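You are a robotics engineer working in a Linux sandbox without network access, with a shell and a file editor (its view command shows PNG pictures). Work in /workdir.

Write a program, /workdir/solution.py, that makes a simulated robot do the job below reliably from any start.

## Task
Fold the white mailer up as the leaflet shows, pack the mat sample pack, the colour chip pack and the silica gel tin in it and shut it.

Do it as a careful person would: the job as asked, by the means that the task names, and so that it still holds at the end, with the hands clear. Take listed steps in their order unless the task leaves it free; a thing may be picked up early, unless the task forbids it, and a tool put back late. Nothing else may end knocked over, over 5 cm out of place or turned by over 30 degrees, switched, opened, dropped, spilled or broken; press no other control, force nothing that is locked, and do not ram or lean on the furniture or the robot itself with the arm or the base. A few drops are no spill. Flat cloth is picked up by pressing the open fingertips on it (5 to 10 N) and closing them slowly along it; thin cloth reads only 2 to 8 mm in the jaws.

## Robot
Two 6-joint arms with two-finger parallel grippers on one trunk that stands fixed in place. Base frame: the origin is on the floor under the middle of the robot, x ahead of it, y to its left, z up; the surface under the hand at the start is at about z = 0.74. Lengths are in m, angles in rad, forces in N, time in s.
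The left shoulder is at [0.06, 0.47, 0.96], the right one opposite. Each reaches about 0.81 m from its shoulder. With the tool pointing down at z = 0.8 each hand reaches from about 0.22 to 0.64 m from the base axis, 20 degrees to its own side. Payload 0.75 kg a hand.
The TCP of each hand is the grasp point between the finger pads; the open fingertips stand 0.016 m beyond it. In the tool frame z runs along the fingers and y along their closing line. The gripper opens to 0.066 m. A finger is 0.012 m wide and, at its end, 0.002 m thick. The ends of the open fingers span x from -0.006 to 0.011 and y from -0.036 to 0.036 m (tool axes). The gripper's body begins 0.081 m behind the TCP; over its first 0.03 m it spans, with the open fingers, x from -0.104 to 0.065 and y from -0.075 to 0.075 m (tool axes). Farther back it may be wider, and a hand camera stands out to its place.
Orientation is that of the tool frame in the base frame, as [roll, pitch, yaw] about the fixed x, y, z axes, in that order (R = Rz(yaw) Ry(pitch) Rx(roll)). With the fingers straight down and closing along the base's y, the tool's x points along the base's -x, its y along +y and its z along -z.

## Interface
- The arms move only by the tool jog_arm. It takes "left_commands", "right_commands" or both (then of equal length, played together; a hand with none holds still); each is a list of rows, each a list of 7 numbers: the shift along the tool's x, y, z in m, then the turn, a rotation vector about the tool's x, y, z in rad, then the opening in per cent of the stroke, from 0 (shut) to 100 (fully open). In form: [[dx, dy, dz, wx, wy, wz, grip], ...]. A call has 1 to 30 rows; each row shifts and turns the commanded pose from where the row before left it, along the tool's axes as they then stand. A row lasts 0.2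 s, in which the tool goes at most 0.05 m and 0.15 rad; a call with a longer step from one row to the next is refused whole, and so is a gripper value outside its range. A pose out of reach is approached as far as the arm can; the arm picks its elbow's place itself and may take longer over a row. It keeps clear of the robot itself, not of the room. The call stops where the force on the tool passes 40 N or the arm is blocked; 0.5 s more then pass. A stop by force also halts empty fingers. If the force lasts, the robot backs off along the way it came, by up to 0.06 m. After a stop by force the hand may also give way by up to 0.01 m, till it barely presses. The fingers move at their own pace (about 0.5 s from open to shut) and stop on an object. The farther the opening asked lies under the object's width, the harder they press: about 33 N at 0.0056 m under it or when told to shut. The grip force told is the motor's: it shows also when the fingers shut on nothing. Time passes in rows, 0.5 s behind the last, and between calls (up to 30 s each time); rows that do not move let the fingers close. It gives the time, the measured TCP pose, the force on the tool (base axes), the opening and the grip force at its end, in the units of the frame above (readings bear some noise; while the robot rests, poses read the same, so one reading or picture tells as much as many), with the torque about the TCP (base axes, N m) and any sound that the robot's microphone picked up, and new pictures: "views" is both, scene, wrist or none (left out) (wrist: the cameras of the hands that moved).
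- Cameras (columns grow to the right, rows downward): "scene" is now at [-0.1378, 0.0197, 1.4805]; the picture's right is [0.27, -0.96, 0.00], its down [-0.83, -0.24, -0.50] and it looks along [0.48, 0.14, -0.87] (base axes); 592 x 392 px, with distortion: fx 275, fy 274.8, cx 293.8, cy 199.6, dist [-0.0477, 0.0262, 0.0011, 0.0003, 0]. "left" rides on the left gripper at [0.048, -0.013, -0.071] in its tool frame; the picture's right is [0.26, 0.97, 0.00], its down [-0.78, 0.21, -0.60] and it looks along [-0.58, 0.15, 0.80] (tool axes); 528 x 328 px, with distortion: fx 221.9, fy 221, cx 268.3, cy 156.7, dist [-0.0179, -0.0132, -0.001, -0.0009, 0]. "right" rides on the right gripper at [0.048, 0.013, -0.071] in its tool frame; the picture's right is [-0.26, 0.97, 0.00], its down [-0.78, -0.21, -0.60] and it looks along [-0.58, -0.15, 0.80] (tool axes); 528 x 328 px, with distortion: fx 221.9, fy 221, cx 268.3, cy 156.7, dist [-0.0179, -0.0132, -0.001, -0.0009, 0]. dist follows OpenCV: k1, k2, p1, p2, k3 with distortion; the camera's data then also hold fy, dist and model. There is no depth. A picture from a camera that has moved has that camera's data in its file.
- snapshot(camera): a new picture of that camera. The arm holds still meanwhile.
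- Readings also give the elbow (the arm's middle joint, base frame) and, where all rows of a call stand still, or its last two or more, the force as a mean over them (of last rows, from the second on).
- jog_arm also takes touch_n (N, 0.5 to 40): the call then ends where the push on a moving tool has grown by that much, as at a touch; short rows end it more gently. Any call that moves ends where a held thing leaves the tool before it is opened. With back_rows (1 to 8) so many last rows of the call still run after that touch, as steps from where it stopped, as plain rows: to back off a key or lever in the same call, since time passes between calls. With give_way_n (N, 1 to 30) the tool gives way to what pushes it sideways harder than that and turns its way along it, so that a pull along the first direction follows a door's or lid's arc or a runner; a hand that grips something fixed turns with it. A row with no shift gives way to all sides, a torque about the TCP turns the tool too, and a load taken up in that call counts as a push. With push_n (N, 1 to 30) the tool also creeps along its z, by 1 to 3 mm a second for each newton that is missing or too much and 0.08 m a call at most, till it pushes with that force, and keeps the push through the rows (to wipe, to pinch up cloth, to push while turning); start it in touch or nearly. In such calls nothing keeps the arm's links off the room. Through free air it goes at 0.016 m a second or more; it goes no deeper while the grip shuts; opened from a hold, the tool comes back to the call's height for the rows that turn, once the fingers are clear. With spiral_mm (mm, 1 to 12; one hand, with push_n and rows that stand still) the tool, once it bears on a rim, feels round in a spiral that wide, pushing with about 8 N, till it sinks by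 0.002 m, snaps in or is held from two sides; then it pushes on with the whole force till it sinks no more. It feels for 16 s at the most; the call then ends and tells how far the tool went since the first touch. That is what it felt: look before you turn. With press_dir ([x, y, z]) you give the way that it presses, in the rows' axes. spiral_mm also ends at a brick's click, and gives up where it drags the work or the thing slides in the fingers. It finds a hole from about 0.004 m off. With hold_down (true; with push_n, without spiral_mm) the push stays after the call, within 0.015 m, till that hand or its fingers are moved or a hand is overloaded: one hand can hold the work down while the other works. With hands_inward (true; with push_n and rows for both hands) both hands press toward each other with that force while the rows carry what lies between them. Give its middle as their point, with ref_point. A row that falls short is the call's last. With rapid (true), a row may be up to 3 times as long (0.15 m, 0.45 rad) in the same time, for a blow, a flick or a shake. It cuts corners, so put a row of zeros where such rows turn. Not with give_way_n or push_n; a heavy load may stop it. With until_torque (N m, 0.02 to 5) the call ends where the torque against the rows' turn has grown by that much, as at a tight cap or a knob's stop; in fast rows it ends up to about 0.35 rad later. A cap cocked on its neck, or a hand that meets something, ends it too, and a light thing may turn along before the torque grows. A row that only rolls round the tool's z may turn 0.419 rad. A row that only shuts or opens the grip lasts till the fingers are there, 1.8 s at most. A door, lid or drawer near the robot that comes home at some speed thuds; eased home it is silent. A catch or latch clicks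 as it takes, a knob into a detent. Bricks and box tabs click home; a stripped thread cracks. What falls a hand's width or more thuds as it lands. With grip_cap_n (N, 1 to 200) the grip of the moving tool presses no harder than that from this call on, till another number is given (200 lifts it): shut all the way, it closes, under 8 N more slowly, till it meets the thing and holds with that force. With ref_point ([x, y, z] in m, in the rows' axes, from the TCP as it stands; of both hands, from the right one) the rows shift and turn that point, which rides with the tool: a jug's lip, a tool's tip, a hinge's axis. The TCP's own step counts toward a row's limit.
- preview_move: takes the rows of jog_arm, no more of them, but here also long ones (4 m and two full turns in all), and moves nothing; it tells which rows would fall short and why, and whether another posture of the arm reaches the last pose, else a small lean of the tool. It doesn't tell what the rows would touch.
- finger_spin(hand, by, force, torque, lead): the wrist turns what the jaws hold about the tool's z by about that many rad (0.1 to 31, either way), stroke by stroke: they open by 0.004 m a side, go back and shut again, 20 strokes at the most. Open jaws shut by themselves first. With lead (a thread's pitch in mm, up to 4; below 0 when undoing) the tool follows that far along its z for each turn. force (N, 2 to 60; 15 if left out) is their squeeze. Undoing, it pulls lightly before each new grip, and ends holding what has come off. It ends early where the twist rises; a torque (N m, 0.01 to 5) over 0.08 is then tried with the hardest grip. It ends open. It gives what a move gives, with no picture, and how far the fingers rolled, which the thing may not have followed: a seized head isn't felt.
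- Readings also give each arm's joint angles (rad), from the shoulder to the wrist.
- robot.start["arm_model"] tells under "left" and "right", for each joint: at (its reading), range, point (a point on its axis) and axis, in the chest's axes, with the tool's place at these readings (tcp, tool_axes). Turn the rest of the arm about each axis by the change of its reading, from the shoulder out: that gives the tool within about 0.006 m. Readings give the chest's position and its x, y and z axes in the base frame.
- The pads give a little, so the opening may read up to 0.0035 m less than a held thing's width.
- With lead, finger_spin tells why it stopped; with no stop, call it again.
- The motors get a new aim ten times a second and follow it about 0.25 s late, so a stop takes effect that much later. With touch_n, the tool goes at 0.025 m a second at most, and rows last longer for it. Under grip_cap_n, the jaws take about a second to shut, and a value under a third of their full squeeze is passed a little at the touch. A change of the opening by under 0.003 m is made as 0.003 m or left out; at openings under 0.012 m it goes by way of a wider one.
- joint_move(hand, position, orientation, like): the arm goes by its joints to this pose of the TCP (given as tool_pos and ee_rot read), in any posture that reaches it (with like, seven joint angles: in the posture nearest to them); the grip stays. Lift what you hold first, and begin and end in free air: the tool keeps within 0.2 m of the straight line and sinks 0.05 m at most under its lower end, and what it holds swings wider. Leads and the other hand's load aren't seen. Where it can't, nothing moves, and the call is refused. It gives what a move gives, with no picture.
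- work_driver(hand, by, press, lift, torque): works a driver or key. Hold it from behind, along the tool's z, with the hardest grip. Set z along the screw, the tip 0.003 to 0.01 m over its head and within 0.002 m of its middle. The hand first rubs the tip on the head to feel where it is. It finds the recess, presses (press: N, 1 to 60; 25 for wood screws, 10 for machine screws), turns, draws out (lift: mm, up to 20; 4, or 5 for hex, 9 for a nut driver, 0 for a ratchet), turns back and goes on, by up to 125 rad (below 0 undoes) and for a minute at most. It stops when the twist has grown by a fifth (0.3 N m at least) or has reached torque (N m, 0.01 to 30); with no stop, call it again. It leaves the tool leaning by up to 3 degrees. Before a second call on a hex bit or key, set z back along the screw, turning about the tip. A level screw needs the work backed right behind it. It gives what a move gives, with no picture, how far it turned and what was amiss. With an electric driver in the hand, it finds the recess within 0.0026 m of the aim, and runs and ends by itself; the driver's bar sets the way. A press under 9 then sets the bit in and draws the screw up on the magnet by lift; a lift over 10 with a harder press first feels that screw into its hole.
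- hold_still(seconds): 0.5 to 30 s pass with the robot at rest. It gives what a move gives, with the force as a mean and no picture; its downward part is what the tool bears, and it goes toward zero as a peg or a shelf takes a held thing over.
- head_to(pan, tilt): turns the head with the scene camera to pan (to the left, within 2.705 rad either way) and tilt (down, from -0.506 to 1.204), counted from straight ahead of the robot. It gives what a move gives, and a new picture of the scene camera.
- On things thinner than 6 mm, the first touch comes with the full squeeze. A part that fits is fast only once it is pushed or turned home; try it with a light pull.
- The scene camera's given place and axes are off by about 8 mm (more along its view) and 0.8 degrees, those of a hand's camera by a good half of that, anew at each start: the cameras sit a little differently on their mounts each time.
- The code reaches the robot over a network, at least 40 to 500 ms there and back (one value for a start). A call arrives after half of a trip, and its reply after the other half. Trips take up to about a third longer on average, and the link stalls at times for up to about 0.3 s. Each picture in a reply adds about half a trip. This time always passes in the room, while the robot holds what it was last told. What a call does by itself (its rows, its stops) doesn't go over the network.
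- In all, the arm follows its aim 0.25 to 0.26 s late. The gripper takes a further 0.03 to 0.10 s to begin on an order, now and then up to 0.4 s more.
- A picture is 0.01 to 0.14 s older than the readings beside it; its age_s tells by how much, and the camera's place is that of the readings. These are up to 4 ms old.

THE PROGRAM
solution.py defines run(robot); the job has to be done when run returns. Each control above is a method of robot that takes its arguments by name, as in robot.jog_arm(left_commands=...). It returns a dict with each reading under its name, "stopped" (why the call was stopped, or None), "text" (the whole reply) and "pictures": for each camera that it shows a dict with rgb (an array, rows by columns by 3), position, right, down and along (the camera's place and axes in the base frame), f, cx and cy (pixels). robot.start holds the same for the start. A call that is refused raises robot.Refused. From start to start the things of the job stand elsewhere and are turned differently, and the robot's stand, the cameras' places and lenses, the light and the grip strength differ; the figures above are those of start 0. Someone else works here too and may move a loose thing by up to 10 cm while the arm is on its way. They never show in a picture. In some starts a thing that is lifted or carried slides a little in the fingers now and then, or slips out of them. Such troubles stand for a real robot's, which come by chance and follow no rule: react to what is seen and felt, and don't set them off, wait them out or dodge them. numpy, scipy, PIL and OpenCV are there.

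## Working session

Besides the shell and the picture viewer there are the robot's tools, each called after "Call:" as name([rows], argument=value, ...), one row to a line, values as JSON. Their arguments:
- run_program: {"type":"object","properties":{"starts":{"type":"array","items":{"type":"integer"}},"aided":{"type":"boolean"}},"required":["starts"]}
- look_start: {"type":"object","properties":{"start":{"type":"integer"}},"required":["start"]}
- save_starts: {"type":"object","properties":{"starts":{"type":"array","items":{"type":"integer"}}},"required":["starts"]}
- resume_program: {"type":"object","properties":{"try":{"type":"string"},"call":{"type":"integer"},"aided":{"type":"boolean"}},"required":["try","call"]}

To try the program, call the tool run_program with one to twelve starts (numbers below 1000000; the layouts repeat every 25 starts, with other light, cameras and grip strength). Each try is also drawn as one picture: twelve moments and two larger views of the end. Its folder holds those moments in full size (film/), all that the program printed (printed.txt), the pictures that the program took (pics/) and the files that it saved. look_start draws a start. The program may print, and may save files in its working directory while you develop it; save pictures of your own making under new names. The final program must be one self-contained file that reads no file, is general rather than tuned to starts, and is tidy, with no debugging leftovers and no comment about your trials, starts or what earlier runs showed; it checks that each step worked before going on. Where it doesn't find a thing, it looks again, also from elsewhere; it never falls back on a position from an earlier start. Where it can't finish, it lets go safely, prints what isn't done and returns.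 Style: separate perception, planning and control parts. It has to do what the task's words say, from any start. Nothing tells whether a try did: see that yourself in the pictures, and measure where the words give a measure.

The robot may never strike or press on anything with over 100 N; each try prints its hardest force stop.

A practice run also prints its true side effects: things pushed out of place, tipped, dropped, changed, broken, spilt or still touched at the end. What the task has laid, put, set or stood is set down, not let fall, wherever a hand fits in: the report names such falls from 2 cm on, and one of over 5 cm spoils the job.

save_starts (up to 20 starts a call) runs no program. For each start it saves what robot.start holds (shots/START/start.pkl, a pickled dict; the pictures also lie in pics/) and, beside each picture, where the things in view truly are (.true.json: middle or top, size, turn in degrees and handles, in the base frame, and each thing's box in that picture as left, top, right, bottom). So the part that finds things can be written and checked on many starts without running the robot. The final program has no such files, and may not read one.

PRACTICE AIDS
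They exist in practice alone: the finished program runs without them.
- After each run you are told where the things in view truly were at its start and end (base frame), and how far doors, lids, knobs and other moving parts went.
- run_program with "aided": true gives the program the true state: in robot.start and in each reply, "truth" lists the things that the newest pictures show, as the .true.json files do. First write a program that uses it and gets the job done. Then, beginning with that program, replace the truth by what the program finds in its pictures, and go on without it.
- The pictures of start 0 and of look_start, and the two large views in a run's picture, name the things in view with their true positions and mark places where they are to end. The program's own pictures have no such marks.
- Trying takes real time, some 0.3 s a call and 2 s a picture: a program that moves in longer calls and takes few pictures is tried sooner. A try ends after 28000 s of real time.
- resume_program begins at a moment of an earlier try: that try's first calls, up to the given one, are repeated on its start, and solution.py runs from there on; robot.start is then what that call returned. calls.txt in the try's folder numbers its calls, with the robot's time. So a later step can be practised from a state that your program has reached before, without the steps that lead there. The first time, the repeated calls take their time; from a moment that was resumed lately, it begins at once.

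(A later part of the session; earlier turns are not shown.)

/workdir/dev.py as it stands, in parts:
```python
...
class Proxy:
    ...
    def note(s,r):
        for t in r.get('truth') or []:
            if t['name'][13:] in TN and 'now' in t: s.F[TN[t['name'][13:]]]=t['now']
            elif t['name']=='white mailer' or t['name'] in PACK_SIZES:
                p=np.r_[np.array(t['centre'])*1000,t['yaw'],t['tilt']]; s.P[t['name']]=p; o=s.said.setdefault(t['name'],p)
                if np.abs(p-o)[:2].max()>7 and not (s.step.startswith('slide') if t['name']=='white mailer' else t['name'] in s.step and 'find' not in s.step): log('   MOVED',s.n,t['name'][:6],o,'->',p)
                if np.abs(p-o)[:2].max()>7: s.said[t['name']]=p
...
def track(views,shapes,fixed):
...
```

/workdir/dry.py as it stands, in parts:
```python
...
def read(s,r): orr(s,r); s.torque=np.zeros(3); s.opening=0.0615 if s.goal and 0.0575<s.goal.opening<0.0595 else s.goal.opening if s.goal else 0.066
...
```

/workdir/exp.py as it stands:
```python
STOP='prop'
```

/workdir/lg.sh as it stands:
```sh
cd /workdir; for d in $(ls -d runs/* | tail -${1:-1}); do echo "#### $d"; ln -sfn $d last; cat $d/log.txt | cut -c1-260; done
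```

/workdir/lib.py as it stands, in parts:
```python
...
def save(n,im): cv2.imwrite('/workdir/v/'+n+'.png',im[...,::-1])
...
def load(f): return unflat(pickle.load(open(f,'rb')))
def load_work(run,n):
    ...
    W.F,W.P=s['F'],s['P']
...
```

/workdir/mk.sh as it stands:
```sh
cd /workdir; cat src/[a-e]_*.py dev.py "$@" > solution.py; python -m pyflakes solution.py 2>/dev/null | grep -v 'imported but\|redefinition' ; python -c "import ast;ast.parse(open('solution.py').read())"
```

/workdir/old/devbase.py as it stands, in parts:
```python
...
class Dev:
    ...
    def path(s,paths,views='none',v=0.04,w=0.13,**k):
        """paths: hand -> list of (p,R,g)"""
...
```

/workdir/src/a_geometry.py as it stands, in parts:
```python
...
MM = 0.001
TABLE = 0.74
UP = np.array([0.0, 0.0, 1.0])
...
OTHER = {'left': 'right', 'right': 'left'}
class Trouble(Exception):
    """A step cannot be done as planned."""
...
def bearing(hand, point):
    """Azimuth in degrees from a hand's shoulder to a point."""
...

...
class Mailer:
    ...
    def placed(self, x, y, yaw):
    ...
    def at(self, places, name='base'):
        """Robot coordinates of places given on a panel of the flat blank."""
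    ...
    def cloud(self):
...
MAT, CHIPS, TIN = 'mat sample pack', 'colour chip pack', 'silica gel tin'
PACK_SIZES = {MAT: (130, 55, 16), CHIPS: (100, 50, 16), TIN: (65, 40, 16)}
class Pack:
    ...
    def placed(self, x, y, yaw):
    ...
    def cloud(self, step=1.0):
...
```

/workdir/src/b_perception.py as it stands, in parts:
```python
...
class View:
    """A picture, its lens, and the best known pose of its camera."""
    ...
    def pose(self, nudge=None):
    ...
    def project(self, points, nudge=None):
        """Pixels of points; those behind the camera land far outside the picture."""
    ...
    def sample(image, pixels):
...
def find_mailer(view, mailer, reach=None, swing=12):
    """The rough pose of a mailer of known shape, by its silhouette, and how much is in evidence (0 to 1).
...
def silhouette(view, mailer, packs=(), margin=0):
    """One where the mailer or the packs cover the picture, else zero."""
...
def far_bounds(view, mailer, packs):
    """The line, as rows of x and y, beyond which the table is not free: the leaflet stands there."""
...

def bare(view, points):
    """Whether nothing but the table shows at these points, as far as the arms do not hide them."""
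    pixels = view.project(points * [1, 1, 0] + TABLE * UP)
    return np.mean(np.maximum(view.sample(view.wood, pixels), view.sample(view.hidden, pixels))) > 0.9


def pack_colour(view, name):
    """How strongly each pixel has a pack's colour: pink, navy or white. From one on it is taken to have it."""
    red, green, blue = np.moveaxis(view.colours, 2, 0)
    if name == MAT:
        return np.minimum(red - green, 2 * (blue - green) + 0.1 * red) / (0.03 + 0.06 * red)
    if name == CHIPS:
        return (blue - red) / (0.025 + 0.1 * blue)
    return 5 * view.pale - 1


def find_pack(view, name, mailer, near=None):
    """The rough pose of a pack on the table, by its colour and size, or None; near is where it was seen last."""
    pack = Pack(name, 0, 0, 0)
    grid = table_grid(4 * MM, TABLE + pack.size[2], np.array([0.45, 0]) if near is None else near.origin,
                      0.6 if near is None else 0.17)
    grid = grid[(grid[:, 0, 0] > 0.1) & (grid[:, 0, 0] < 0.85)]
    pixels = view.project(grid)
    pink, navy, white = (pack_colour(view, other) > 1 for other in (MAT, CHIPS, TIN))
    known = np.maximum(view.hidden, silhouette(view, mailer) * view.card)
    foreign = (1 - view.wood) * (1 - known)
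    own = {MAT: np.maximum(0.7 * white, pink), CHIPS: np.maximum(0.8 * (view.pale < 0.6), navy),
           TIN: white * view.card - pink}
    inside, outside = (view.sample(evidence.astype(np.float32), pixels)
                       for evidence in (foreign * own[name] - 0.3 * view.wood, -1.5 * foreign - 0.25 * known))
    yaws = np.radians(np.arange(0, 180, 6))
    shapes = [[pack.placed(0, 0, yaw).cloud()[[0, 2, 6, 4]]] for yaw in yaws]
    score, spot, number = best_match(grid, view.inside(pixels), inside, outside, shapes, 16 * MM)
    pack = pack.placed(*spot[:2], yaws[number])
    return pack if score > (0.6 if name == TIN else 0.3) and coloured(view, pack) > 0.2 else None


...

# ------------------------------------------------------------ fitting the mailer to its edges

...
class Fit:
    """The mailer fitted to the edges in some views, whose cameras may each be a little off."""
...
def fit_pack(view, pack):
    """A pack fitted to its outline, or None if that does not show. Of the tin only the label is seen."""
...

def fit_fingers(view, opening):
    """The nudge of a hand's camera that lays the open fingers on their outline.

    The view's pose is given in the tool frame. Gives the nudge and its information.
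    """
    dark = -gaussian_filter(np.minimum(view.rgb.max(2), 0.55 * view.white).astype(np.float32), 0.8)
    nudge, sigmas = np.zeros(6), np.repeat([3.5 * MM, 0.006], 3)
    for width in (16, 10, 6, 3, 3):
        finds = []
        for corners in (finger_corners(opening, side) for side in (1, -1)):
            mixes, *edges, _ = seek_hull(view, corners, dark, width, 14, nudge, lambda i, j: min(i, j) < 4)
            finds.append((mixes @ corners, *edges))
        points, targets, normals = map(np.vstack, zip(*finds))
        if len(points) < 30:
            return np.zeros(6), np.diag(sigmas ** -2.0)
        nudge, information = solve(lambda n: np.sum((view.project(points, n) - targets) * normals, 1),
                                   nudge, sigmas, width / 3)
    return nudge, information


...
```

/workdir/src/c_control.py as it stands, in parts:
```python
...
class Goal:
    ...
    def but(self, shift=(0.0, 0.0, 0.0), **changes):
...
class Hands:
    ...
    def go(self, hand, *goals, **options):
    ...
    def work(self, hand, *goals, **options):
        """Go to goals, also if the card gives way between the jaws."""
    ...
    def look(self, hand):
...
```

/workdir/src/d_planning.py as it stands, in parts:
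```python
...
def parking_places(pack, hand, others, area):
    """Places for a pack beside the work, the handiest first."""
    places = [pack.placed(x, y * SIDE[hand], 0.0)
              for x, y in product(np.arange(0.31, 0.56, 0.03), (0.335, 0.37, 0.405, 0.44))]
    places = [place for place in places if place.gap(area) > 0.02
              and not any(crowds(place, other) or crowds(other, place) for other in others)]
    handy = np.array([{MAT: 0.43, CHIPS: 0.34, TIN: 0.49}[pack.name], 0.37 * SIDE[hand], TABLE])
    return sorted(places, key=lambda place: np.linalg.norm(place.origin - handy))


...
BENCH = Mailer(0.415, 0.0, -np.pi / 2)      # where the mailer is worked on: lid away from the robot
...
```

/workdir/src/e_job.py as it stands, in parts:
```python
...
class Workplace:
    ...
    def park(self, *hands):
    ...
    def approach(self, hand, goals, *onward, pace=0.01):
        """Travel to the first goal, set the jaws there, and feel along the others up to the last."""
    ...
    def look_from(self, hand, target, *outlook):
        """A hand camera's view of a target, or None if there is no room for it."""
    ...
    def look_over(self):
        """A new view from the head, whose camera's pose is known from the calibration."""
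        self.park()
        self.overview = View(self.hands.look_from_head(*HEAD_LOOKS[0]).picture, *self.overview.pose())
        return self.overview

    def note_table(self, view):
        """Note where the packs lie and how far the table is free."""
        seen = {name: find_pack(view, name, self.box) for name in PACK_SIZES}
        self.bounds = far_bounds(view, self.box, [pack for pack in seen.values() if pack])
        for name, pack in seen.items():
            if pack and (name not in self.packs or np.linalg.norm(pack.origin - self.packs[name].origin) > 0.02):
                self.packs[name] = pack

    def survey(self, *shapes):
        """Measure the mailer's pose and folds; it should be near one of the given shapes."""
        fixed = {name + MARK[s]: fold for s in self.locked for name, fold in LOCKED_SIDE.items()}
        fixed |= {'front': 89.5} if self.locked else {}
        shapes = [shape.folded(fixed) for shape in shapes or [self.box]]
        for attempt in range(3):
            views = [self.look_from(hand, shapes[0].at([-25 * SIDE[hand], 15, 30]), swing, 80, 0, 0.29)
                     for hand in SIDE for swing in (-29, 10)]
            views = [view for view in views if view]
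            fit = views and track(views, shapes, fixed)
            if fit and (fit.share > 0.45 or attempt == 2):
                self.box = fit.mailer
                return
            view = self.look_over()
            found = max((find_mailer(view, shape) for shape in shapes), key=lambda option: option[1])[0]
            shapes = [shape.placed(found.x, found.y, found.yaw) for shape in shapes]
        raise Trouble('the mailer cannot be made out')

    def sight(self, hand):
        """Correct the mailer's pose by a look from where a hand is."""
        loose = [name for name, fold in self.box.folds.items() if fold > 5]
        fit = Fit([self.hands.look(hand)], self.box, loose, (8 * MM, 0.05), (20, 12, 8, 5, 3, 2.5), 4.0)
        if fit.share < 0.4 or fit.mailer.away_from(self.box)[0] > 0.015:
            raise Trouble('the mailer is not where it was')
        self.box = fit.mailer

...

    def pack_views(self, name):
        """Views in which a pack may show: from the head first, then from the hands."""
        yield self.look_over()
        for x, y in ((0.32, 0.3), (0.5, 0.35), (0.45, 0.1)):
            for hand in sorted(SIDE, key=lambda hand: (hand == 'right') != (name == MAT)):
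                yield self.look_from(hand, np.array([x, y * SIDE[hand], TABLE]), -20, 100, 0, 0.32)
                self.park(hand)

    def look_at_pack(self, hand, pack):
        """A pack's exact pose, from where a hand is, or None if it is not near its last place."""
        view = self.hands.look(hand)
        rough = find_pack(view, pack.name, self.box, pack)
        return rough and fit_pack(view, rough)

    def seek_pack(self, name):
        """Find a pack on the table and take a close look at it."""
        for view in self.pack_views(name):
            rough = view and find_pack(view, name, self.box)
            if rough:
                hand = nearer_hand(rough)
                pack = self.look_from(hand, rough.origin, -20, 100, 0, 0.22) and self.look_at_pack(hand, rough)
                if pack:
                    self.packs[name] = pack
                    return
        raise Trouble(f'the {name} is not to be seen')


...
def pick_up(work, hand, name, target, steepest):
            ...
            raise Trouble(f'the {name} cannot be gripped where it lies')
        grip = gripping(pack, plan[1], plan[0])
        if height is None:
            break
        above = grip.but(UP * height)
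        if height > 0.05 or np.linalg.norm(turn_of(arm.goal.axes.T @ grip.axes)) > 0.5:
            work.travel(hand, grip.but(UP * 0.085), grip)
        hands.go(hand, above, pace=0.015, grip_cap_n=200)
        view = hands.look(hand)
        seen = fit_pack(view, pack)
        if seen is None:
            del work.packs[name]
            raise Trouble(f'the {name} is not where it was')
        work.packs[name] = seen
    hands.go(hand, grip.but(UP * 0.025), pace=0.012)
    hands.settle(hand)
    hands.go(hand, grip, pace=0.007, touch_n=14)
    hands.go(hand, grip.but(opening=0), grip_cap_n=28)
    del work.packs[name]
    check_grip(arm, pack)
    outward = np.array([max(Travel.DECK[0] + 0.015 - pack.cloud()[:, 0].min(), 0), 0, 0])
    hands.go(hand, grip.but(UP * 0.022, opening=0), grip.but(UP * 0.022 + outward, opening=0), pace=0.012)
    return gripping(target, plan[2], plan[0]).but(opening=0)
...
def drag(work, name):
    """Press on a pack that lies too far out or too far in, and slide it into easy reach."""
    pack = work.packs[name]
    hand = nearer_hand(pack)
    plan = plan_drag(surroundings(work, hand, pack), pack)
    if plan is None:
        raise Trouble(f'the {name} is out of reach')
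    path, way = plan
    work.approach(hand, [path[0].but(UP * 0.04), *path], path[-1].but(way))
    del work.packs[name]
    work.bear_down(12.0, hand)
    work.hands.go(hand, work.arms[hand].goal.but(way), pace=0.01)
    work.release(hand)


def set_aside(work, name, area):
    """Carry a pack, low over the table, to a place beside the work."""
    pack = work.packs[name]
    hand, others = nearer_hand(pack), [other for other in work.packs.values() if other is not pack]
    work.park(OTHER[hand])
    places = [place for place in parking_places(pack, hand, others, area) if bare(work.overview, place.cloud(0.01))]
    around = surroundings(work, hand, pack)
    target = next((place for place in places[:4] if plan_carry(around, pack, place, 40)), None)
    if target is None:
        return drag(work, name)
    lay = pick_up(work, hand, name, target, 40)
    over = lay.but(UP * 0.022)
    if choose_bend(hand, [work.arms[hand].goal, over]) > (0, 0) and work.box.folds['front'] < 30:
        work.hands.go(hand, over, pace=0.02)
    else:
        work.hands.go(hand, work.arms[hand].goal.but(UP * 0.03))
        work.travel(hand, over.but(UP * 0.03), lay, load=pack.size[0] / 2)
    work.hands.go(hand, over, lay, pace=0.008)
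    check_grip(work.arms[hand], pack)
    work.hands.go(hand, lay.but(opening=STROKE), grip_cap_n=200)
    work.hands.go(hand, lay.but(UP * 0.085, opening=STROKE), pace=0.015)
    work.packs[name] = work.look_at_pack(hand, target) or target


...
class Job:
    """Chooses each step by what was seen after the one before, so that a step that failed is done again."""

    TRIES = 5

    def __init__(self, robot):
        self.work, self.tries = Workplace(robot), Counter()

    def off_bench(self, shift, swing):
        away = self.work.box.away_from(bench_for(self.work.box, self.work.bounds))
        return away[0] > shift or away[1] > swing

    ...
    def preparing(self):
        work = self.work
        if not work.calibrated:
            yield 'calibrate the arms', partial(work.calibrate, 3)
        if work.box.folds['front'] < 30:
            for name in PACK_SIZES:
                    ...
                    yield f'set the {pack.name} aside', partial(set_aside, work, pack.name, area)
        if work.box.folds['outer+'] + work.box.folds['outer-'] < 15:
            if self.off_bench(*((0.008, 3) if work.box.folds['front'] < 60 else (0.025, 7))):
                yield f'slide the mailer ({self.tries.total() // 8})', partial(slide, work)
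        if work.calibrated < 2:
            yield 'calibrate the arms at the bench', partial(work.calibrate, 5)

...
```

View /workdir/v/a.png

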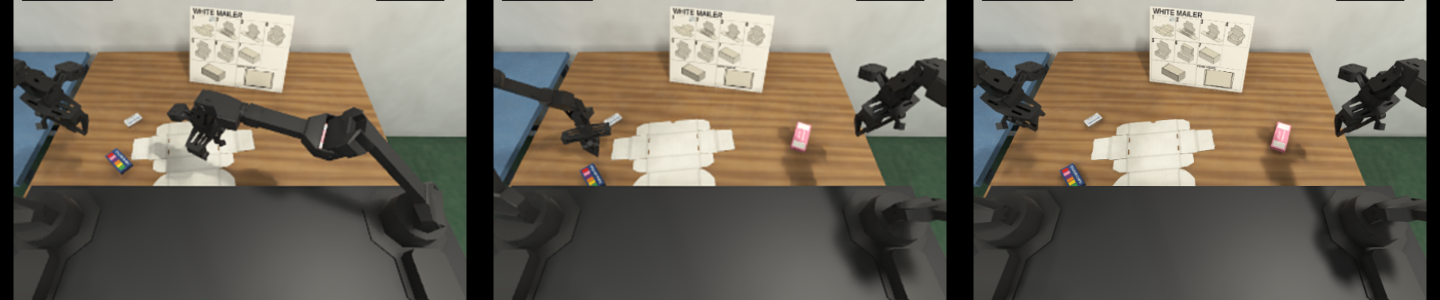

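```bash
cd /workdir && cat > ed.py <<'E'
import glob
def rep(old,new,n=1):
    hits=[f for f in glob.glob('/workdir/src/*.py')+['/workdir/dev.py'] if old in open(f).read()]
    assert len(hits)==1,(hits,old[:80])
    s=open(hits[0]).read(); assert s.count(old)==n,(s.count(old),old[:80])
    open(hits[0],'w').write(s.replace(old,new))
def repdef(start,end,new):
    """replace from start up to (not including) end"""
    hits=[f for f in glob.glob('/workdir/src/*.py') if start in open(f).read()]
    assert len(hits)==1,(hits,start)
    s=open(hits[0]).read(); assert s.count(start)==1; i=s.index(start); j=s.index(end,i+len(start))
    open(hits[0],'w').write(s[:i]+new+s[j:])
E
python - <<'E'
from ed import *
repdef('def bare(view, points):','def pack_colour','''def bare(view, points, mailer, pack):
    """Whether nothing but the table shows at these points, as far as the arms, the mailer or a pack do not hide it."""
    free = np.max([view.wood, view.hidden, silhouette(view, mailer, [pack], 3)], 0)
    return np.mean(view.sample(free, view.project(points * [1, 1, 0] + TABLE * UP))) > 0.9


''')
rep("if bare(work.overview, place.cloud(0.01))]","\n              if bare(work.overview, place.cloud(0.01), work.box, pack)]")
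rep("area) \n","area)\n")
rep("(0.335, 0.37, 0.405, 0.44)","(0.335, 0.37, 0.405, 0.44, 0.475)")
repdef("    return pack if score > (0.6","# ------------------------------------------------------------ fitting the mailer",'''    top = view.project(pack.cloud(4 * MM) * [1, 1, 0] + UP * (TABLE + pack.size[2]))
    shown = np.mean(view.sample(view.hidden, top) < 0.5)
    coloured = np.mean(view.sample(pack_colour(view, name), top) > 1)
    return pack if shown > 0.3 and score > (0.6 if name == TIN else 0.3) * shown and coloured > 0.2 * shown else None


''')
rep("-1.5 * foreign - 0.25 * known))","-1.5 * foreign - 0.25 * (known - view.hidden)))")
repdef("    def pack_views(self, name):","    def look_at_pack",'''    def look_down(self, hand, target, distance):
        """A view of a place on the table from the side, so that the deck does not hide it."""
        return self.look_from(hand, target, -80 - SIDE[hand] * bearing(hand, target), 100, 0, distance)

    def pack_views(self, name):
        """Views in which a pack may show: from the head first, then from the hands."""
        yield self.look_over()
        for hand in sorted(SIDE, key=lambda hand: (hand == 'right') != (name == MAT)):
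            for x, y in ((0.32, 0.35), (0.32, 0.1), (0.52, 0.3)):
                yield self.look_down(hand, np.array([x, y * SIDE[hand], TABLE]), 0.3)
            self.park(hand)

''')
rep("pack = self.look_from(hand, rough.origin, -20, 100, 0, 0.22) and self.look_at_pack(hand, rough)\n                if pack:",
    "self.park(OTHER[hand])\n                close = self.look_down(hand, np.maximum(rough.origin, [0.28, -1, 0]), 0.22)\n                pack = close and measure_pack(close, rough, self.box)\n                if pack:")
repdef("    def look_at_pack(self, hand, pack):","    def seek_pack",'''    def look_at_pack(self, hand, name):
        """Correct a pack's pose by a look from close by."""
        seen = fit_pack(self.hands.look(hand), self.packs.pop(name))
        if seen is None:
            raise Trouble(f'the {name} is not where it was')
        self.packs[name] = seen

''')
rep("def fit_fingers(view",'''def measure_pack(view, pack, mailer):
    """A pack's exact pose, or None if it is not near its last place."""
    rough = find_pack(view, pack.name, mailer, pack)
    return rough and fit_pack(view, rough)


def fit_fingers(view''')
rep("work.packs[name] = work.look_at_pack(hand, target) or target","work.packs[name] = measure_pack(work.hands.look(hand), target, work.box) or target")
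rep('''        view = hands.look(hand)
        seen = fit_pack(view, pack)
        if seen is None:
            del work.packs[name]
            raise Trouble(f'the {name} is not where it was')
        work.packs[name] = seen
''','''        work.look_at_pack(hand, name)
''')
rep('''    work.approach(hand, [path[0].but(UP * 0.04), *path], path[-1].but(way))
    del work.packs[name]
''','''    work.approach(hand, [path[0].but(UP * 0.04), path[0], path[0]], path[-1], path[-1].but(way))
    work.look_at_pack(hand, name)
    shift = work.packs.pop(name).origin - pack.origin
    work.hands.go(hand, *[goal.but(shift) for goal in path], pace=0.008)
''')
rep("        self.bounds = far_bounds(view, self.box, [pack for pack in seen.values() if pack])\n","        bounds = far_bounds(view, self.box, [pack for pack in seen.values() if pack])\n        self.bounds = np.minimum(bounds, self.bounds) if self.calibrated > 1 else bounds\n")
rep("*self.overview.pose())","*self.overview.pose(), (2 * MM, 0.003))")
repdef("        for attempt in range(3):\n            views","    def sight",'''        for attempt in range(3):
            if attempt or self.calibrated < 2:
                found = self.locate(shapes)
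                shapes = [shape.placed(found.x, found.y, found.yaw) for shape in shapes]
            if self.calibrated < 2:
                self.box = found
                return
            views = [self.look_from(hand, shapes[0].at([-25 * SIDE[hand], 15, 30]), swing, 80, 0, 0.29)
                     for hand in SIDE for swing in (-29, 10)]
            views = [view for view in views if view]
            fit = views and track(views, shapes, fixed)
            if fit and (fit.share > 0.45 or attempt == 2):
                self.box = fit.mailer
                return
        raise Trouble('the mailer cannot be made out')

''')
rep("    def survey(self, *shapes):",'''    def locate(self, shapes):
        """The mailer's rough pose, from the head."""
        view = self.look_over()
        found = max((find_mailer(view, shape) for shape in shapes), key=lambda option: option[1])[0]
        return Fit([view], found, doubt=(10 * MM, 0.06), widths=(4, 3, 2.5)).mailer

    def survey(self, *shapes):''')
repdef("        if work.box.folds['outer+'] + work.box.folds['outer-'] < 15:","        if work.calibrated < 2:",'''        if work.box.folds['outer+'] + work.box.folds['outer-'] < 15:
            limits = (0.02, 6) if work.calibrated < 2 or work.box.folds['front'] > 60 else (0.011, 4)
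            if self.off_bench(*limits):
                yield f'slide the {"blank" if work.box.folds["back"] < 24 else "mailer"} to its place', partial(slide, work)
''')
rep("    TRIES = 5","    TRIES = 6")
rep("if np.abs(p-o)[:2].max()>7 and not (s.step.startswith('slide') if t['name']=='white mailer' else t['name'] in s.step and 'find' not in s.step)","if np.abs(p-o)[:2].max()>7 and not (s.step.startswith('slide') and np.abs(p-o)[:2].max()<0 or s.step.startswith('slide') if t['name']=='white mailer' else t['name'] in s.step and 'find' not in s.step and min(a.pose[0][2] for a in J.work.arms.values())<.762 or p[2]>760 or o[2]>760)")
E
cat > t1.py <<'E'
from lib import *
import glob
for st in range(25):
    s=pickle.load(open(f'shots/{st}/start.pkl','rb')); v=View(s['pictures']['scene']); L=pickle.load(open('layouts.pkl','rb'))[st]
    m=find_mailer(v,BENCH)[0]; out=[]
    for n in PACK_SIZES:
        p=find_pack(v,n,m); out.append(None if p is None else int(np.hypot(p.x-L[1][n][0],p.y-L[1][n][1])*1000))
    print(st,out,end='; ')
for run,n in (('072_start12',18),('072_start3',53)):
    W=load_work(run,n); print(); print([(k,p and (p.origin*1000,np.degrees(p.yaw))) for k in PACK_SIZES for p in [find_pack(W.overview,k,W.box)]])
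E
python t1.py
```

```text
0 [11, 6, 5]; 1 [9, 19, 16]; 2 [8, None, 11]; 3 [None, 21, 27]; 4 [15, 18, 13]; 5 [8, 6, 0]; 6 [37, 18, None]; 7 [6, None, 8]; 8 [9, 12, 10]; 9 [16, 28, 22]; 10 [11, 19, 12]; 11 [12, 8, 7]; 12 [8, None, 18]; 13 [32, 29, 36]; 14 [15, 14, 12]; 15 [18, 4, 5]; 16 [18, 8, 9]; 17 [3, None, 15]; 18 [47, 24, 24]; 19 [11, 16, 12]; 20 [11, 19, 14]; 21 [22, None, 28]; 22 [11, 347, None]; 23 [9, 5, 11]; 24 [11, 8, 7]; 
[('mat sample pack', (array([ 390., -332.,  740.]), np.float64(174.0))), ('colour chip pack', None), ('silica gel tin', (array([254., 240., 740.]), np.float64(29.999999999999996)))]

[('mat sample pack', (array([ 430., -320.,  740.]), np.float64(156.0))), ('colour chip pack', (array([254., 420., 740.]), np.float64(42.0))), ('silica gel tin', (array([506., 412., 740.]), np.float64(138.0)))]
```

```bash
cd /workdir && echo "STOP='raise the front'" > exp.py && sh mk.sh exp.py
```

```text
(no output)
```

Call:
run_program(starts=[0,3,12,5], aided=true)

```text
start 0: the program ran to its end; ended at 462 s after 250 calls; force stops 0; side effects: none; picture: runs/073_start0/film.png
truly, at the start (base frame, m): white mailer middle [0.358, 0.015, 0.741], turned -119.0 degrees; mat sample pack middle [0.509, -0.293, 0.748], turned -3.0 degrees; white mailer inside top [0.362, 0.013, 0.743], turned -119.0 degrees; colour chip pack middle [0.315, 0.342, 0.748], turned 50.0 degrees; silica gel tin middle [0.536, 0.235, 0.748], turned -117.0 degrees; white mailer left inner wall middle [0.454, 0.186, 0.741], turned to 0.0 degrees (shut 90.0, open 0.0); white mailer left wall top middle [0.438, 0.157, 0.741], turned to 0.0 degrees (shut 90.0, open 0.0); white mailer left front ear middle [0.345, 0.158, 0.741], turned to -0.0 degrees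 (shut 90.0, open 0.0); white mailer left outer wall middle [0.421, 0.128, 0.741], turned to -0.0 degrees (shut 90.0, open 0.0); white mailer left back ear middle [0.487, 0.078, 0.741], turned to 0.0 degrees (shut 90.0, open 0.0); white mailer right outer wall middle [0.295, -0.097, 0.741], turned to -0.0 degrees (shut 90.0, open 0.0); white mailer right wall top middle [0.278, -0.127, 0.741], turned to 0.0 degrees (shut 90.0, open 0.0); white mailer right front ear middle [0.229, -0.048, 0.741], turned to -0.0 degrees (shut 90.0, open 0.0); white mailer right inner wall middle [0.262, -0.156, 0.741], turned to 0.0 degrees (shut 90.0, open 0.0); white mailer front wall middle [0.286, 0.056, 0.741], turned to 0.0 degrees (shut 90.0, open 0.0); white mailer right back ear middle [0.371, -0.128, 0.741], turned to 0.0 degrees (shut 90.0, open 0.0)
truly, at the end (base frame, m): white mailer middle [0.417, 0.005, 0.742], turned -90.0 degrees; mat sample pack middle [0.429, -0.371, 0.748], turned -3.0 degrees; white mailer inside top [0.421, 0.005, 0.743], turned -90.0 degrees; colour chip pack middle [0.33, 0.374, 0.748], turned 180.0 degrees; silica gel tin middle [0.489, 0.373, 0.748], turned 180.0 degrees; white mailer right front ear middle [0.335, -0.113, 0.748], turned to 0.0 degrees (shut 90.0, open 0.0); white mailer left front ear middle [0.336, 0.123, 0.748], turned to 0.0 degrees (shut 90.0, open 0.0); white mailer front wall middle [0.335, 0.005, 0.748], turned to 13.1 degrees (shut 90.0, open 0.0); white mailer right outer wall middle [0.416, -0.124, 0.742], turned to 0.0 degrees (shut 90.0, open 0.0); white mailer left outer wall middle [0.417, 0.134, 0.742], turned to 0.8 degrees (shut 90.0, open 0.0); white mailer right wall top middle [0.416, -0.158, 0.742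], turned to 0.4 degrees (shut 90.0, open 0.0); white mailer left wall top middle [0.417, 0.168, 0.742], turned to 0.2 degrees (shut 90.0, open 0.0); white mailer right inner wall middle [0.416, -0.19, 0.75], turned to 15.2 degrees (shut 90.0, open 0.0); white mailer left inner wall middle [0.418, 0.2, 0.751], turned to 15.6 degrees (shut 90.0, open 0.0); white mailer right back ear middle [0.493, -0.113, 0.758], turned to 0.0 degrees (shut 90.0, open 0.0); white mailer left back ear middle [0.494, 0.123, 0.758], turned to 0.0 degrees (shut 90.0, open 0.0)
truly, parts that move: white mailer left inner wall turns from 90 (shut) to 0 (open) degrees: 0 at the start, 0 to 34.3 on the way, 15.6 at the end; white mailer left wall top turns from 90 (shut) to 0 (open) degrees: 0 at the start, -0.1 to 2 on the way, 0.2 at the end; white mailer left front ear turns from 90 (shut) to 0 (open) degrees: -0 at the start, -0 to -0 on the way, 0 at the end; white mailer left outer wall turns from 90 (shut) to 0 (open) degrees: -0 at the start, -0.1 to 1 on the way, 0.8 at the end; white mailer left back ear turns from 90 (shut) to 0 (open) degrees: 0 at the start, 0 to 0.1 on the way, 0 at the end; white mailer right outer wall turns from 90 (shut) to 0 (open) degrees: -0 at the start, -0.2 to 0.1 on the way, 0 at the end; white mailer right wall top turns from 90 (shut) to 0 (open) degrees: 0 at the start, 0 to 3.3 on the way, 0.4 at the end; white mailer right front ear turns from 90 (shut) to 0 (open) degrees: -0 at the start, -0 to -0 on the way, 0 at the end
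Could not set the mat sample pack aside: the mat sample pack is not where it was.

start 3: the program ran to its end; ended at 186 s after 106 calls; force stops 1, the hardest at 40 N; side effects: none; picture: runs/073_start3/film.png
truly, at the start (base frame, m): white mailer middle [0.395, 0.149, 0.741], turned 96.0 degrees; mat sample pack middle [0.427, -0.337, 0.748], turned 158.0 degrees; white mailer inside top [0.391, 0.149, 0.743], turned 96.0 degrees; colour chip pack middle [0.317, 0.409, 0.748], turned -133.0 degrees; silica gel tin middle [0.507, 0.401, 0.748], turned 135.0 degrees; white mailer left back ear middle [0.326, 0.023, 0.741], turned to 0.0 degrees (shut 90.0, open 0.0); white mailer left outer wall middle [0.408, 0.021, 0.741], turned to -0.0 degrees (shut 90.0, open 0.0); white mailer left wall top middle [0.412, -0.013, 0.741], turned to 0.0 degrees (shut 90.0, open 0.0); white mailer left inner wall middle [0.415, -0.046, 0.741], turned to 0.0 degrees (shut 90.0, open 0.0); white mailer left lid wing middle [0.243, 0.023, 0.741], turned to 0.0 degrees (shut 90.0, open 0.0); white mailer back wall middle [0.312, 0.141, 0.741], turned to -0.0 degrees (shut 90.0, open 0.0); white mailer left front ear middle [0.488, 0.04, 0.741], turned to -0.0 degrees (shut 90.0, open 0.0); white mailer lid middle [0.231, 0.132, 0.741], turned to -0.0 degrees (shut 90.0, open 0.0); white mailer front wall middle [0.477, 0.158, 0.741], turned to 0.0 degrees (shut 90.0, open 0.0); white mailer right inner wall middle [0.375, 0.344, 0.741], turned to 0.0 degrees (shut 90.0, open 0.0); white mailer right wall top middle [0.378, 0.311, 0.741], turned to 0.0 degrees (shut 90.0, open 0.0)
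truly, at the end (base frame, m): white mailer middle [0.439, 0.024, 0.742], turned -110.0 degrees; mat sample pack middle [0.435, -0.37, 0.748], turned 179.0 degrees; white mailer inside top [0.443, 0.023, 0.743], turned -110.0 degrees; colour chip pack middle [0.339, 0.437, 0.748], turned -1.0 degrees; silica gel tin middle [0.507, 0.401, 0.748], turned 135.0 degrees; white mailer right inner wall middle [0.372, -0.16, 0.742], turned to 0.0 degrees (shut 90.0, open 0.0); white mailer left front ear middle [0.403, 0.163, 0.742], turned to 0.1 degrees (shut 90.0, open 0.0); white mailer right wall top middle [0.384, -0.129, 0.742], turned to -0.1 degrees (shut 90.0, open 0.0); white mailer left inner wall middle [0.506, 0.209, 0.742], turned to -0.0 degrees (shut 90.0, open 0.0); white mailer left wall top middle [0.495, 0.177, 0.742], turned to -0.1 degrees (shut 90.0, open 0.0); white mailer right outer wall middle [0.395, -0.097, 0.742], turned to 0.0 degrees (shut 90.0, open 0.0); white mailer left outer wall middle [0.483, 0.145, 0.742], turned to 0.1 degrees (shut 90.0, open 0.0); white mailer right front ear middle [0.322, -0.059, 0.742], turned to 0.4 degrees (shut 90.0, open 0.0); white mailer right back ear middle [0.476, -0.115, 0.742], turned to 0.6 degrees (shut 90.0, open 0.0)
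truly, parts that move: white mailer left back ear turns from 90 (shut) to 0 (open) degrees: 0 at the start, 0 to 0.8 on the way, 0.8 at the end; white mailer left outer wall turns from 90 (shut) to 0 (open) degrees: -0 at the start, -0 to 0.3 on the way, 0.1 at the end; white mailer left wall top turns from 90 (shut) to 0 (open) degrees: 0 at the start, -0.1 to 0 on the way, -0.1 at the end; white mailer left inner wall turns from 90 (shut) to 0 (open) degrees: 0 at the start, 0 to 0 on the way, -0 at the end; white mailer left lid wing turns from 90 (shut) to 0 (open) degrees: 0 at the start, 0 to 0.9 on the way, 0.9 at the end; white mailer back wall turns from 90 (shut) to 0 (open) degrees: -0 at the start, -0 to -0 on the way, -0 at the end; white mailer left front ear turns from 90 (shut) to 0 (open) degrees: -0 at the start, -0 to 0.1 on the way, 0.1 at the end; white mailer lid turns from 90 (shut) to 0 (open) degrees: -0 at the start, -0 to -0 on the way, 0 at the end
Could not set the mat sample pack aside: the mat sample pack is not where it was.
Could not slide the blank to its place: a move ended early: stopped in row 21 (left hand): the force on the tool passed its limit at 40 N (the readings are from after the stop); the commanded pose is now the measured one.

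start 12: the program ran to its end; ended at 121 s after 69 calls; force stops 0; side effects: none; picture: runs/073_start12/film.png
truly, at the start (base frame, m): white mailer middle [0.364, -0.024, 0.741], turned -20.0 degrees; mat sample pack middle [0.386, -0.34, 0.748], turned -8.0 degrees; white mailer inside top [0.365, -0.021, 0.743], turned -20.0 degrees; colour chip pack middle [0.227, 0.161, 0.748], turned 173.0 degrees; silica gel tin middle [0.252, 0.241, 0.748], turned -155.0 degrees; white mailer left lid wing middle [0.317, 0.168, 0.741], turned to 0.0 degrees (shut 90.0, open 0.0); white mailer left back ear middle [0.28, 0.093, 0.741], turned to 0.0 degrees (shut 90.0, open 0.0); white mailer lid middle [0.42, 0.13, 0.741], turned to -0.0 degrees (shut 90.0, open 0.0); white mailer back wall middle [0.392, 0.054, 0.741], turned to -0.0 degrees (shut 90.0, open 0.0); white mailer left front ear middle [0.225, -0.061, 0.741], turned to -0.0 degrees (shut 90.0, open 0.0); white mailer front wall middle [0.335, -0.102, 0.741], turned to 0.0 degrees (shut 90.0, open 0.0); white mailer tuck flap middle [0.446, 0.203, 0.741], turned to -0.0 degrees (shut 90.0, open 0.0); white mailer left outer wall middle [0.242, 0.02, 0.741], turned to -0.0 degrees (shut 90.0, open 0.0); white mailer left wall top middle [0.21, 0.031, 0.741], turned to 0.0 degrees (shut 90.0, open 0.0); white mailer left inner wall middle [0.179, 0.042, 0.741], turned to 0.0 degrees (shut 90.0, open 0.0); white mailer right front ear middle [0.447, -0.141, 0.741], turned to -0.0 degrees (shut 90.0, open 0.0)
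truly, at the end (base frame, m): white mailer middle [0.364, -0.024, 0.741], turned -20.0 degrees; mat sample pack middle [0.386, -0.34, 0.748], turned -8.0 degrees; white mailer inside top [0.365, -0.021, 0.743], turned -20.0 degrees; colour chip pack middle [0.227, 0.161, 0.748], turned 173.0 degrees; silica gel tin middle [0.252, 0.241, 0.748], turned -155.0 degrees; white mailer left lid wing middle [0.317, 0.168, 0.741], turned to 0.0 degrees (shut 90.0, open 0.0); white mailer tuck flap middle [0.446, 0.203, 0.741], turned to -0.0 degrees (shut 90.0, open 0.0); white mailer front wall middle [0.335, -0.102, 0.741], turned to 0.0 degrees (shut 90.0, open 0.0); white mailer lid middle [0.42, 0.13, 0.741], turned to -0.0 degrees (shut 90.0, open 0.0); white mailer left back ear middle [0.28, 0.093, 0.741], turned to 0.0 degrees (shut 90.0, open 0.0); white mailer right front ear middle [0.447, -0.141, 0.741], turned to -0.0 degrees (shut 90.0, open 0.0); white mailer left front ear middle [0.225, -0.061, 0.741], turned to -0.0 degrees (shut 90.0, open 0.0)
truly, parts that move: white mailer left lid wing turns from 90 (shut) to 0 (open) degrees: 0 at the start, 0 to 0 on the way, 0 at the end; white mailer left back ear turns from 90 (shut) to 0 (open) degrees: 0 at the start, 0 to 0 on the way, 0 at the end; white mailer lid turns from 90 (shut) to 0 (open) degrees: -0 at the start, -0 to -0 on the way, -0 at the end; white mailer back wall turns from 90 (shut) to 0 (open) degrees: -0 at the start, -0 to -0 on the way, -0 at the end; white mailer left front ear turns from 90 (shut) to 0 (open) degrees: -0 at the start, -0 to -0 on the way, -0 at the end; white mailer front wall turns from 90 (shut) to 0 (open) degrees: 0 at the start, 0 to 0 on the way, 0 at the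 end; white mailer tuck flap turns from 90 (shut) to 0 (open) degrees: -0 at the start, -0 to -0 on the way, -0 at the end; white mailer left outer wall turns from 90 (shut) to 0 (open) degrees: -0 at the start, -0 to -0 on the way, -0 at the end
Could not find the colour chip pack: the colour chip pack is not to be seen.
Could not find the colour chip pack: the colour chip pack is not to be seen.
Could not find the colour chip pack: the colour chip pack is not to be seen.

start 5: the program ran to its end; ended at 465 s after 241 calls; force stops 0; side effects: none; picture: runs/073_start5/film.png
truly, at the start (base frame, m): white mailer middle [0.268, 0.029, 0.741], turned -99.0 degrees; mat sample pack middle [0.519, -0.276, 0.748], turned 151.0 degrees; white mailer inside top [0.272, 0.029, 0.743], turned -99.0 degrees; colour chip pack middle [0.528, 0.235, 0.748], turned 35.0 degrees; silica gel tin middle [0.358, 0.313, 0.748], turned -143.0 degrees; white mailer right back ear middle [0.33, -0.1, 0.741], turned to 0.0 degrees (shut 90.0, open 0.0); white mailer back wall middle [0.35, 0.016, 0.741], turned to -0.0 degrees (shut 90.0, open 0.0); white mailer right lid wing middle [0.413, -0.104, 0.741], turned to 0.0 degrees (shut 90.0, open 0.0); white mailer lid middle [0.43, 0.004, 0.741], turned to -0.0 degrees (shut 90.0, open 0.0); white mailer right outer wall middle [0.248, -0.098, 0.741], turned to -0.0 degrees (shut 90.0, open 0.0); white mailer left back ear middle [0.367, 0.133, 0.741], turned to 0.0 degrees (shut 90.0, open 0.0); white mailer left inner wall middle [0.298, 0.223, 0.741], turned to 0.0 degrees (shut 90.0, open 0.0); white mailer left wall top middle [0.293, 0.19, 0.741], turned to 0.0 degrees (shut 90.0, open 0.0);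 white mailer right wall top middle [0.242, -0.132, 0.741], turned to 0.0 degrees (shut 90.0, open 0.0); white mailer left outer wall middle [0.288, 0.157, 0.741], turned to -0.0 degrees (shut 90.0, open 0.0); white mailer left lid wing middle [0.447, 0.112, 0.741], turned to 0.0 degrees (shut 90.0, open 0.0)
truly, at the end (base frame, m): white mailer middle [0.416, 0.003, 0.742], turned -91.0 degrees; mat sample pack middle [0.437, -0.367, 0.748], turned -176.0 degrees; white mailer inside top [0.42, 0.003, 0.743], turned -91.0 degrees; colour chip pack middle [0.335, 0.371, 0.748], turned -178.0 degrees; silica gel tin middle [0.491, 0.372, 0.748], turned 2.0 degrees; white mailer right front ear middle [0.333, -0.114, 0.748], turned to 0.0 degrees (shut 90.0, open 0.0); white mailer left front ear middle [0.336, 0.122, 0.748], turned to 0.0 degrees (shut 90.0, open 0.0); white mailer front wall middle [0.334, 0.004, 0.749], turned to 13.7 degrees (shut 90.0, open 0.0); white mailer right outer wall middle [0.414, -0.126, 0.741], turned to -0.0 degrees (shut 90.0, open 0.0); white mailer left outer wall middle [0.417, 0.132, 0.742], turned to -0.0 degrees (shut 90.0, open 0.0); white mailer right wall top middle [0.413, -0.16, 0.742], turned to 0.2 degrees (shut 90.0, open 0.0); white mailer left wall top middle [0.418, 0.166, 0.742], turned to 0.3 degrees (shut 90.0, open 0.0); white mailer right inner wall middle [0.413, -0.192, 0.75], turned to 16.8 degrees (shut 90.0, open 0.0); white mailer left inner wall middle [0.418, 0.198, 0.75], turned to 16.4 degrees (shut 90.0, open 0.0); white mailer right back ear middle [0.491, -0.116, 0.757], turned to 0.0 degrees (shut 90.0, open 0.0); white mailer left back ear middle [0.494, 0.12, 0.757], turned to 0.0 degrees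 (shut 90.0, open 0.0)
truly, parts that move: white mailer right back ear turns from 90 (shut) to 0 (open) degrees: 0 at the start, 0 to 0.1 on the way, 0 at the end; white mailer back wall turns from 90 (shut) to 0 (open) degrees: -0 at the start, -0.5 to 69.6 on the way, 31.8 at the end; white mailer right lid wing turns from 90 (shut) to 0 (open) degrees: 0 at the start, 0 to 19.2 on the way, 6.7 at the end; white mailer lid turns from 90 (shut) to 0 (open) degrees: -0 at the start, -0.2 to 7.9 on the way, -0.2 at the end; white mailer right outer wall turns from 90 (shut) to 0 (open) degrees: -0 at the start, -0.2 to 0.1 on the way, -0 at the end; white mailer left back ear turns from 90 (shut) to 0 (open) degrees: 0 at the start, 0 to 0 on the way, 0 at the end; white mailer left inner wall turns from 90 (shut) to 0 (open) degrees: 0 at the start, 0 to 35.6 on the way, 16.4 at the end; white mailer left wall top turns from 90 (shut) to 0 (open) degrees: 0 at the start, 0 to 3.1 on the way, 0.3 at the end
```

```bash
cd /workdir && sh lg.sh 4
```

```text
#### runs/073_start0
0 calibrate arms 36s: foot [716.7 718.  726. ] ['m', 'c', 's'] [6] [358,15,-119,t0]  | d(-4,0,-1) 
20 set colour chip pack aside 14s: true[330 374 748 180   0] d(0,2,0)
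   TROUBLE 41 the mat sample pack is not where it was set_aside:1820 pick_up:1775 look_at_pack:1726 l e[0 0 0] F[0 3 0] o66.0 r e[1 0 1] F[4 -2 0] o66.0 [358,15,-119,t0] 
37 set mat sample pack aside 10s: true[ 509 -293  748   -3    0]
47 find mat sample pack 4s: true[ 509 -293  748   -3    0] d(4,-8,2)
50 set mat sample pack aside 10s: true[ 429 -371  748   -3    0] d(1,-8,3)
65 set silica gel tin aside 10s: true[489 373 748 180   0] d(0,1,1)
81 slide blank to its place 13s:  [408,7,-100,t0]  | d(-4,0,0) 
93 slide blank to its place 12s:  [416,4,-92,t0]  | d(-3,0,0) 
106 calibrate arms at bench 39s: foot [716.7 718.  726. ] ['c', 'm', 's'] [6, 10] [416,4,-92,t0]  | d(-5,1,1) 
132 start left inner wall 23s:  [417,4,-91,t0] i-=16 | d(-4,1,-0)  999/1157
160 start right inner wall 25s:  [417,4,-91,t0] i+=15 i-=16 | d(-4,2,-0)  999/1152
193 start front wall 22s:  [416,4,-91,t0] F=16 i+=15 i-=16 | d(-3,2,-0)  962/1113
220 prop back wall 36s:  [417,5,-90,t0] B=34 F=13 i+=15 i-=16 w+=5 | d(-3,2,-0) w+:0 756/899
stop before raise the front wall 250
calls 250 time 254 cpu 69
#### runs/073_start12
0 calibrate arms 35s: foot [638. 642. 642.] ['m', 's'] [6] [364,-24,-20,t0]  | d(3,3,1) 
   TROUBLE 34 the colour chip pack is not to be seen seek_pack:1741 l e[0 -1 0] F[1 0 0] o65.9 r e[1 1 1] F[2 1 0] o65.9 [364,-24,-20,t0] 
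18 find colour chip pack 17s: true[227 161 748 173   0]
   TROUBLE 51 the colour chip pack is not to be seen seek_pack:1741 l e[0 0 -1] F[1 0 0] o65.9 r e[0 1 1] F[1 1 2] o65.9 [364,-24,-20,t0] 
35 find colour chip pack 19s: true[227 161 748 173   0]
   TROUBLE 68 the colour chip pack is not to be seen seek_pack:1741 l e[0 0 -1] F[1 0 0] o65.9 r e[0 0 0] F[2 1 2] o65.9 [364,-24,-20,t0] 
52 find colour chip pack 13s: true[227 161 748 173   0]
stop before find the colour chip pack 69
calls 69 time 84 cpu 23
#### runs/073_start3
0 calibrate arms 35s: foot [703.3 714.  730. ] ['m', 'c', 's'] [6] [395,149,96,t0]  | d(7,14,0) 
20 set colour chip pack aside 13s: true[339 437 748  -1   0] d(-7,-3,0)
   TROUBLE 39 the mat sample pack is not where it was set_aside:1820 pick_up:1775 look_at_pack:1726 l e[-1 -1 1] F[1 0 -1] o66.1 r e[0 0 0] F[-2 4 0] o66.1 [395,149,96,t0] 
35 set mat sample pack aside 9s: true[ 427 -337  748  158    0]
45 find mat sample pack 4s: true[ 427 -337  748  158    0] d(-4,0,1)
48 set mat sample pack aside 11s: true[ 435 -370  748  179    0] d(-4,3,1)
   ! 69 stopped in row 21 (left hand): the force on the tool passed its limit at 40 N (the readings are from after the stop); the commanded pose is now the measured one
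   TROUBLE 69 a move ended early: stopped in row 21 (left hand): the force on the tool passed its limit at 40 N (the readings are from slide:1872 l e[0 0 0] F[-2 -2 0] o0.0 r e[0 0 0] F[3 -6 4] o0.0 [434,158,149,t0] 
63 slide blank to its place 17s:  [434,158,149,t0]  | d(3,13,0) 
80 slide blank to its place 17s:  [440,118,-167,t0]  | d(5,14,0) 
93 slide blank to its place 17s:  [439,24,-110,t0]  | d(5,14,1) 
stop before slide the blank to its place 106
calls 106 time 124 cpu 28
#### runs/073_start5
0 calibrate arms 32s: foot [639.3 650.  662. ] ['m', 'c', 's'] [6] [268,29,-99,t0]  | d(-1,1,-0) 
20 set silica gel tin aside 15s: true[491 372 748   2   0] d(2,0,-2)
34 set mat sample pack aside 15s: true[ 437 -367  748 -176    0] d(-3,3,-3)
52 set colour chip pack aside 15s: true[ 335  371  748 -178    0] d(2,2,-2)
70 slide blank to its place 14s:  [367,28,-91,t0]  | d(1,-1,-0) 
83 calibrate arms at bench 39s: foot [639.3 650.  662. ] ['s', 'm', 'c'] [6, 10] [367,28,-91,t0]  | d(0,-2,-0) 
109 start left inner wall 24s:  [367,28,-91,t0] i-=16 | d(1,-2,-0)  981/1189
136 start right inner wall 25s:  [367,28,-91,t0] i+=17 i-=16 | d(2,-1,-0)  980/1183
163 start front wall 29s:  [368,29,-91,t0] F=16 i+=17 i-=16 | d(1,-2,0)  944/1149
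191 prop back wall 36s:  [369,31,-90,t0] B=35 F=13 i+=17 i-=16 w+=7 | d(1,-2,-0) w+:0 760/936
221 slide mailer to its place 17s:  [416,3,-91,t0] B=32 F=14 i+=17 i-=16 w+=7 | d(1,-2,0) w+:0 723/890
stop before raise the front wall 241
calls 241 time 259 cpu 72
```

```bash
cd /workdir && ls runs/073_start12/pics | grep png | head -24 | tr '\n' ' '; python - <<'E'
import cv2,numpy as np,glob
fs=sorted(glob.glob('/workdir/runs/073_start12/pics/*left.png'))[4:8]
print(fs)
ims=[cv2.imread(f) for f in fs]
cv2.imwrite('/workdir/v/a.png',np.vstack([np.hstack(ims[:2]),np.hstack(ims[2:4])]))
E
```

```text
000_left.png 000_right.png 000_scene.png 003_scene.png 005_left.png 008_left.png 011_left.png 015_right.png 017_right.png 020_right.png 022_scene.png 023_scene.png 025_left.png 027_left.png 030_left.png 033_right.png 036_right.png 039_right.png 042_scene.png 043_scene.png 045_left.png 047_left.png 050_left.png 053_right.png ['/workdir/runs/073_start12/pics/025_left.png', '/workdir/runs/073_start12/pics/027_left.png', '/workdir/runs/073_start12/pics/030_left.png', '/workdir/runs/073_start12/pics/045_left.png']
```

View /workdir/v/a.png

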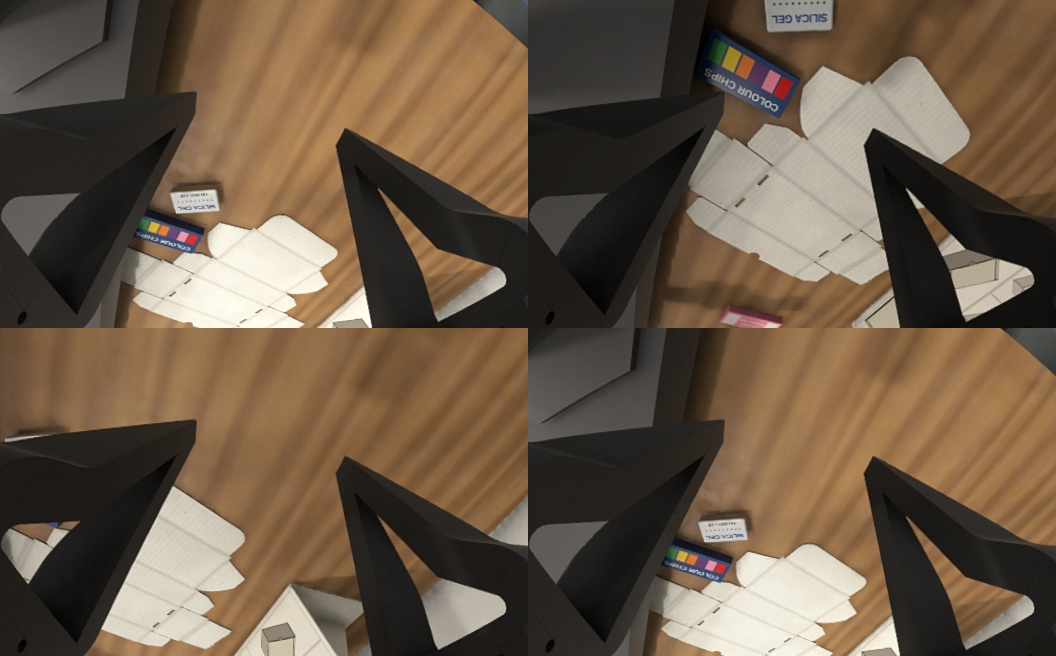

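```bash
cd /workdir && cat >> lib.py <<'E'
def pic(f):
    j=json.load(open(f[:-4]+'.json')); j['rgb']=cv2.imread(f)[...,::-1].copy(); return j
E
cat runs/073_start12/pics/027_left.json | head -c 600; cat > t1.py <<'E'
from lib import *
W=load_work('073_start12',18)
ims=[]
for f in ('025_left','027_left','023_scene'):
    p=pic(f'runs/073_start12/pics/{f}.png'); v=View(p)
    if 'scene' in f: v=W.overview
    else: v=Fit([View(p,doubt=(.015,.06))],W.box,doubt=(1e-6,1e-6),widths=(18,12,8,5,3)).views[0]
    print(f,v.white,find_pack(v,CHIPS,W.box))
    navy=pack_colour(v,CHIPS)>1
    im=v.rgb.copy(); im[v.hidden>.5]=(0,120,0); im[navy]=(0,0,255); im[(v.wood>.5)&(v.hidden<.5)]=(150,100,0); ims.append(im[:328,:528])
save('a',np.hstack(ims))
E
python t1.py
```

```text
{"position": [0.2533, 0.219, 1.0064], "right": [0.9091, 0.4145, 0.0404], "down": [0.355, -0.8219, 0.4454], "along": [0.2178, -0.3906, -0.8944], "f": 221.9, "cx": 268.3, "cy": 156.7, "fy": 221.0, "dist": [-0.0179, -0.0132, -0.001, -0.0009, 0], "model": "radial", "age_s": 0.05}025_left 223.37549 <lib.Pack object at 0x7faa1e7cade0>
027_left 169.44739 <lib.Pack object at 0x7faa1e7cae70>
023_scene 190.0 None
```

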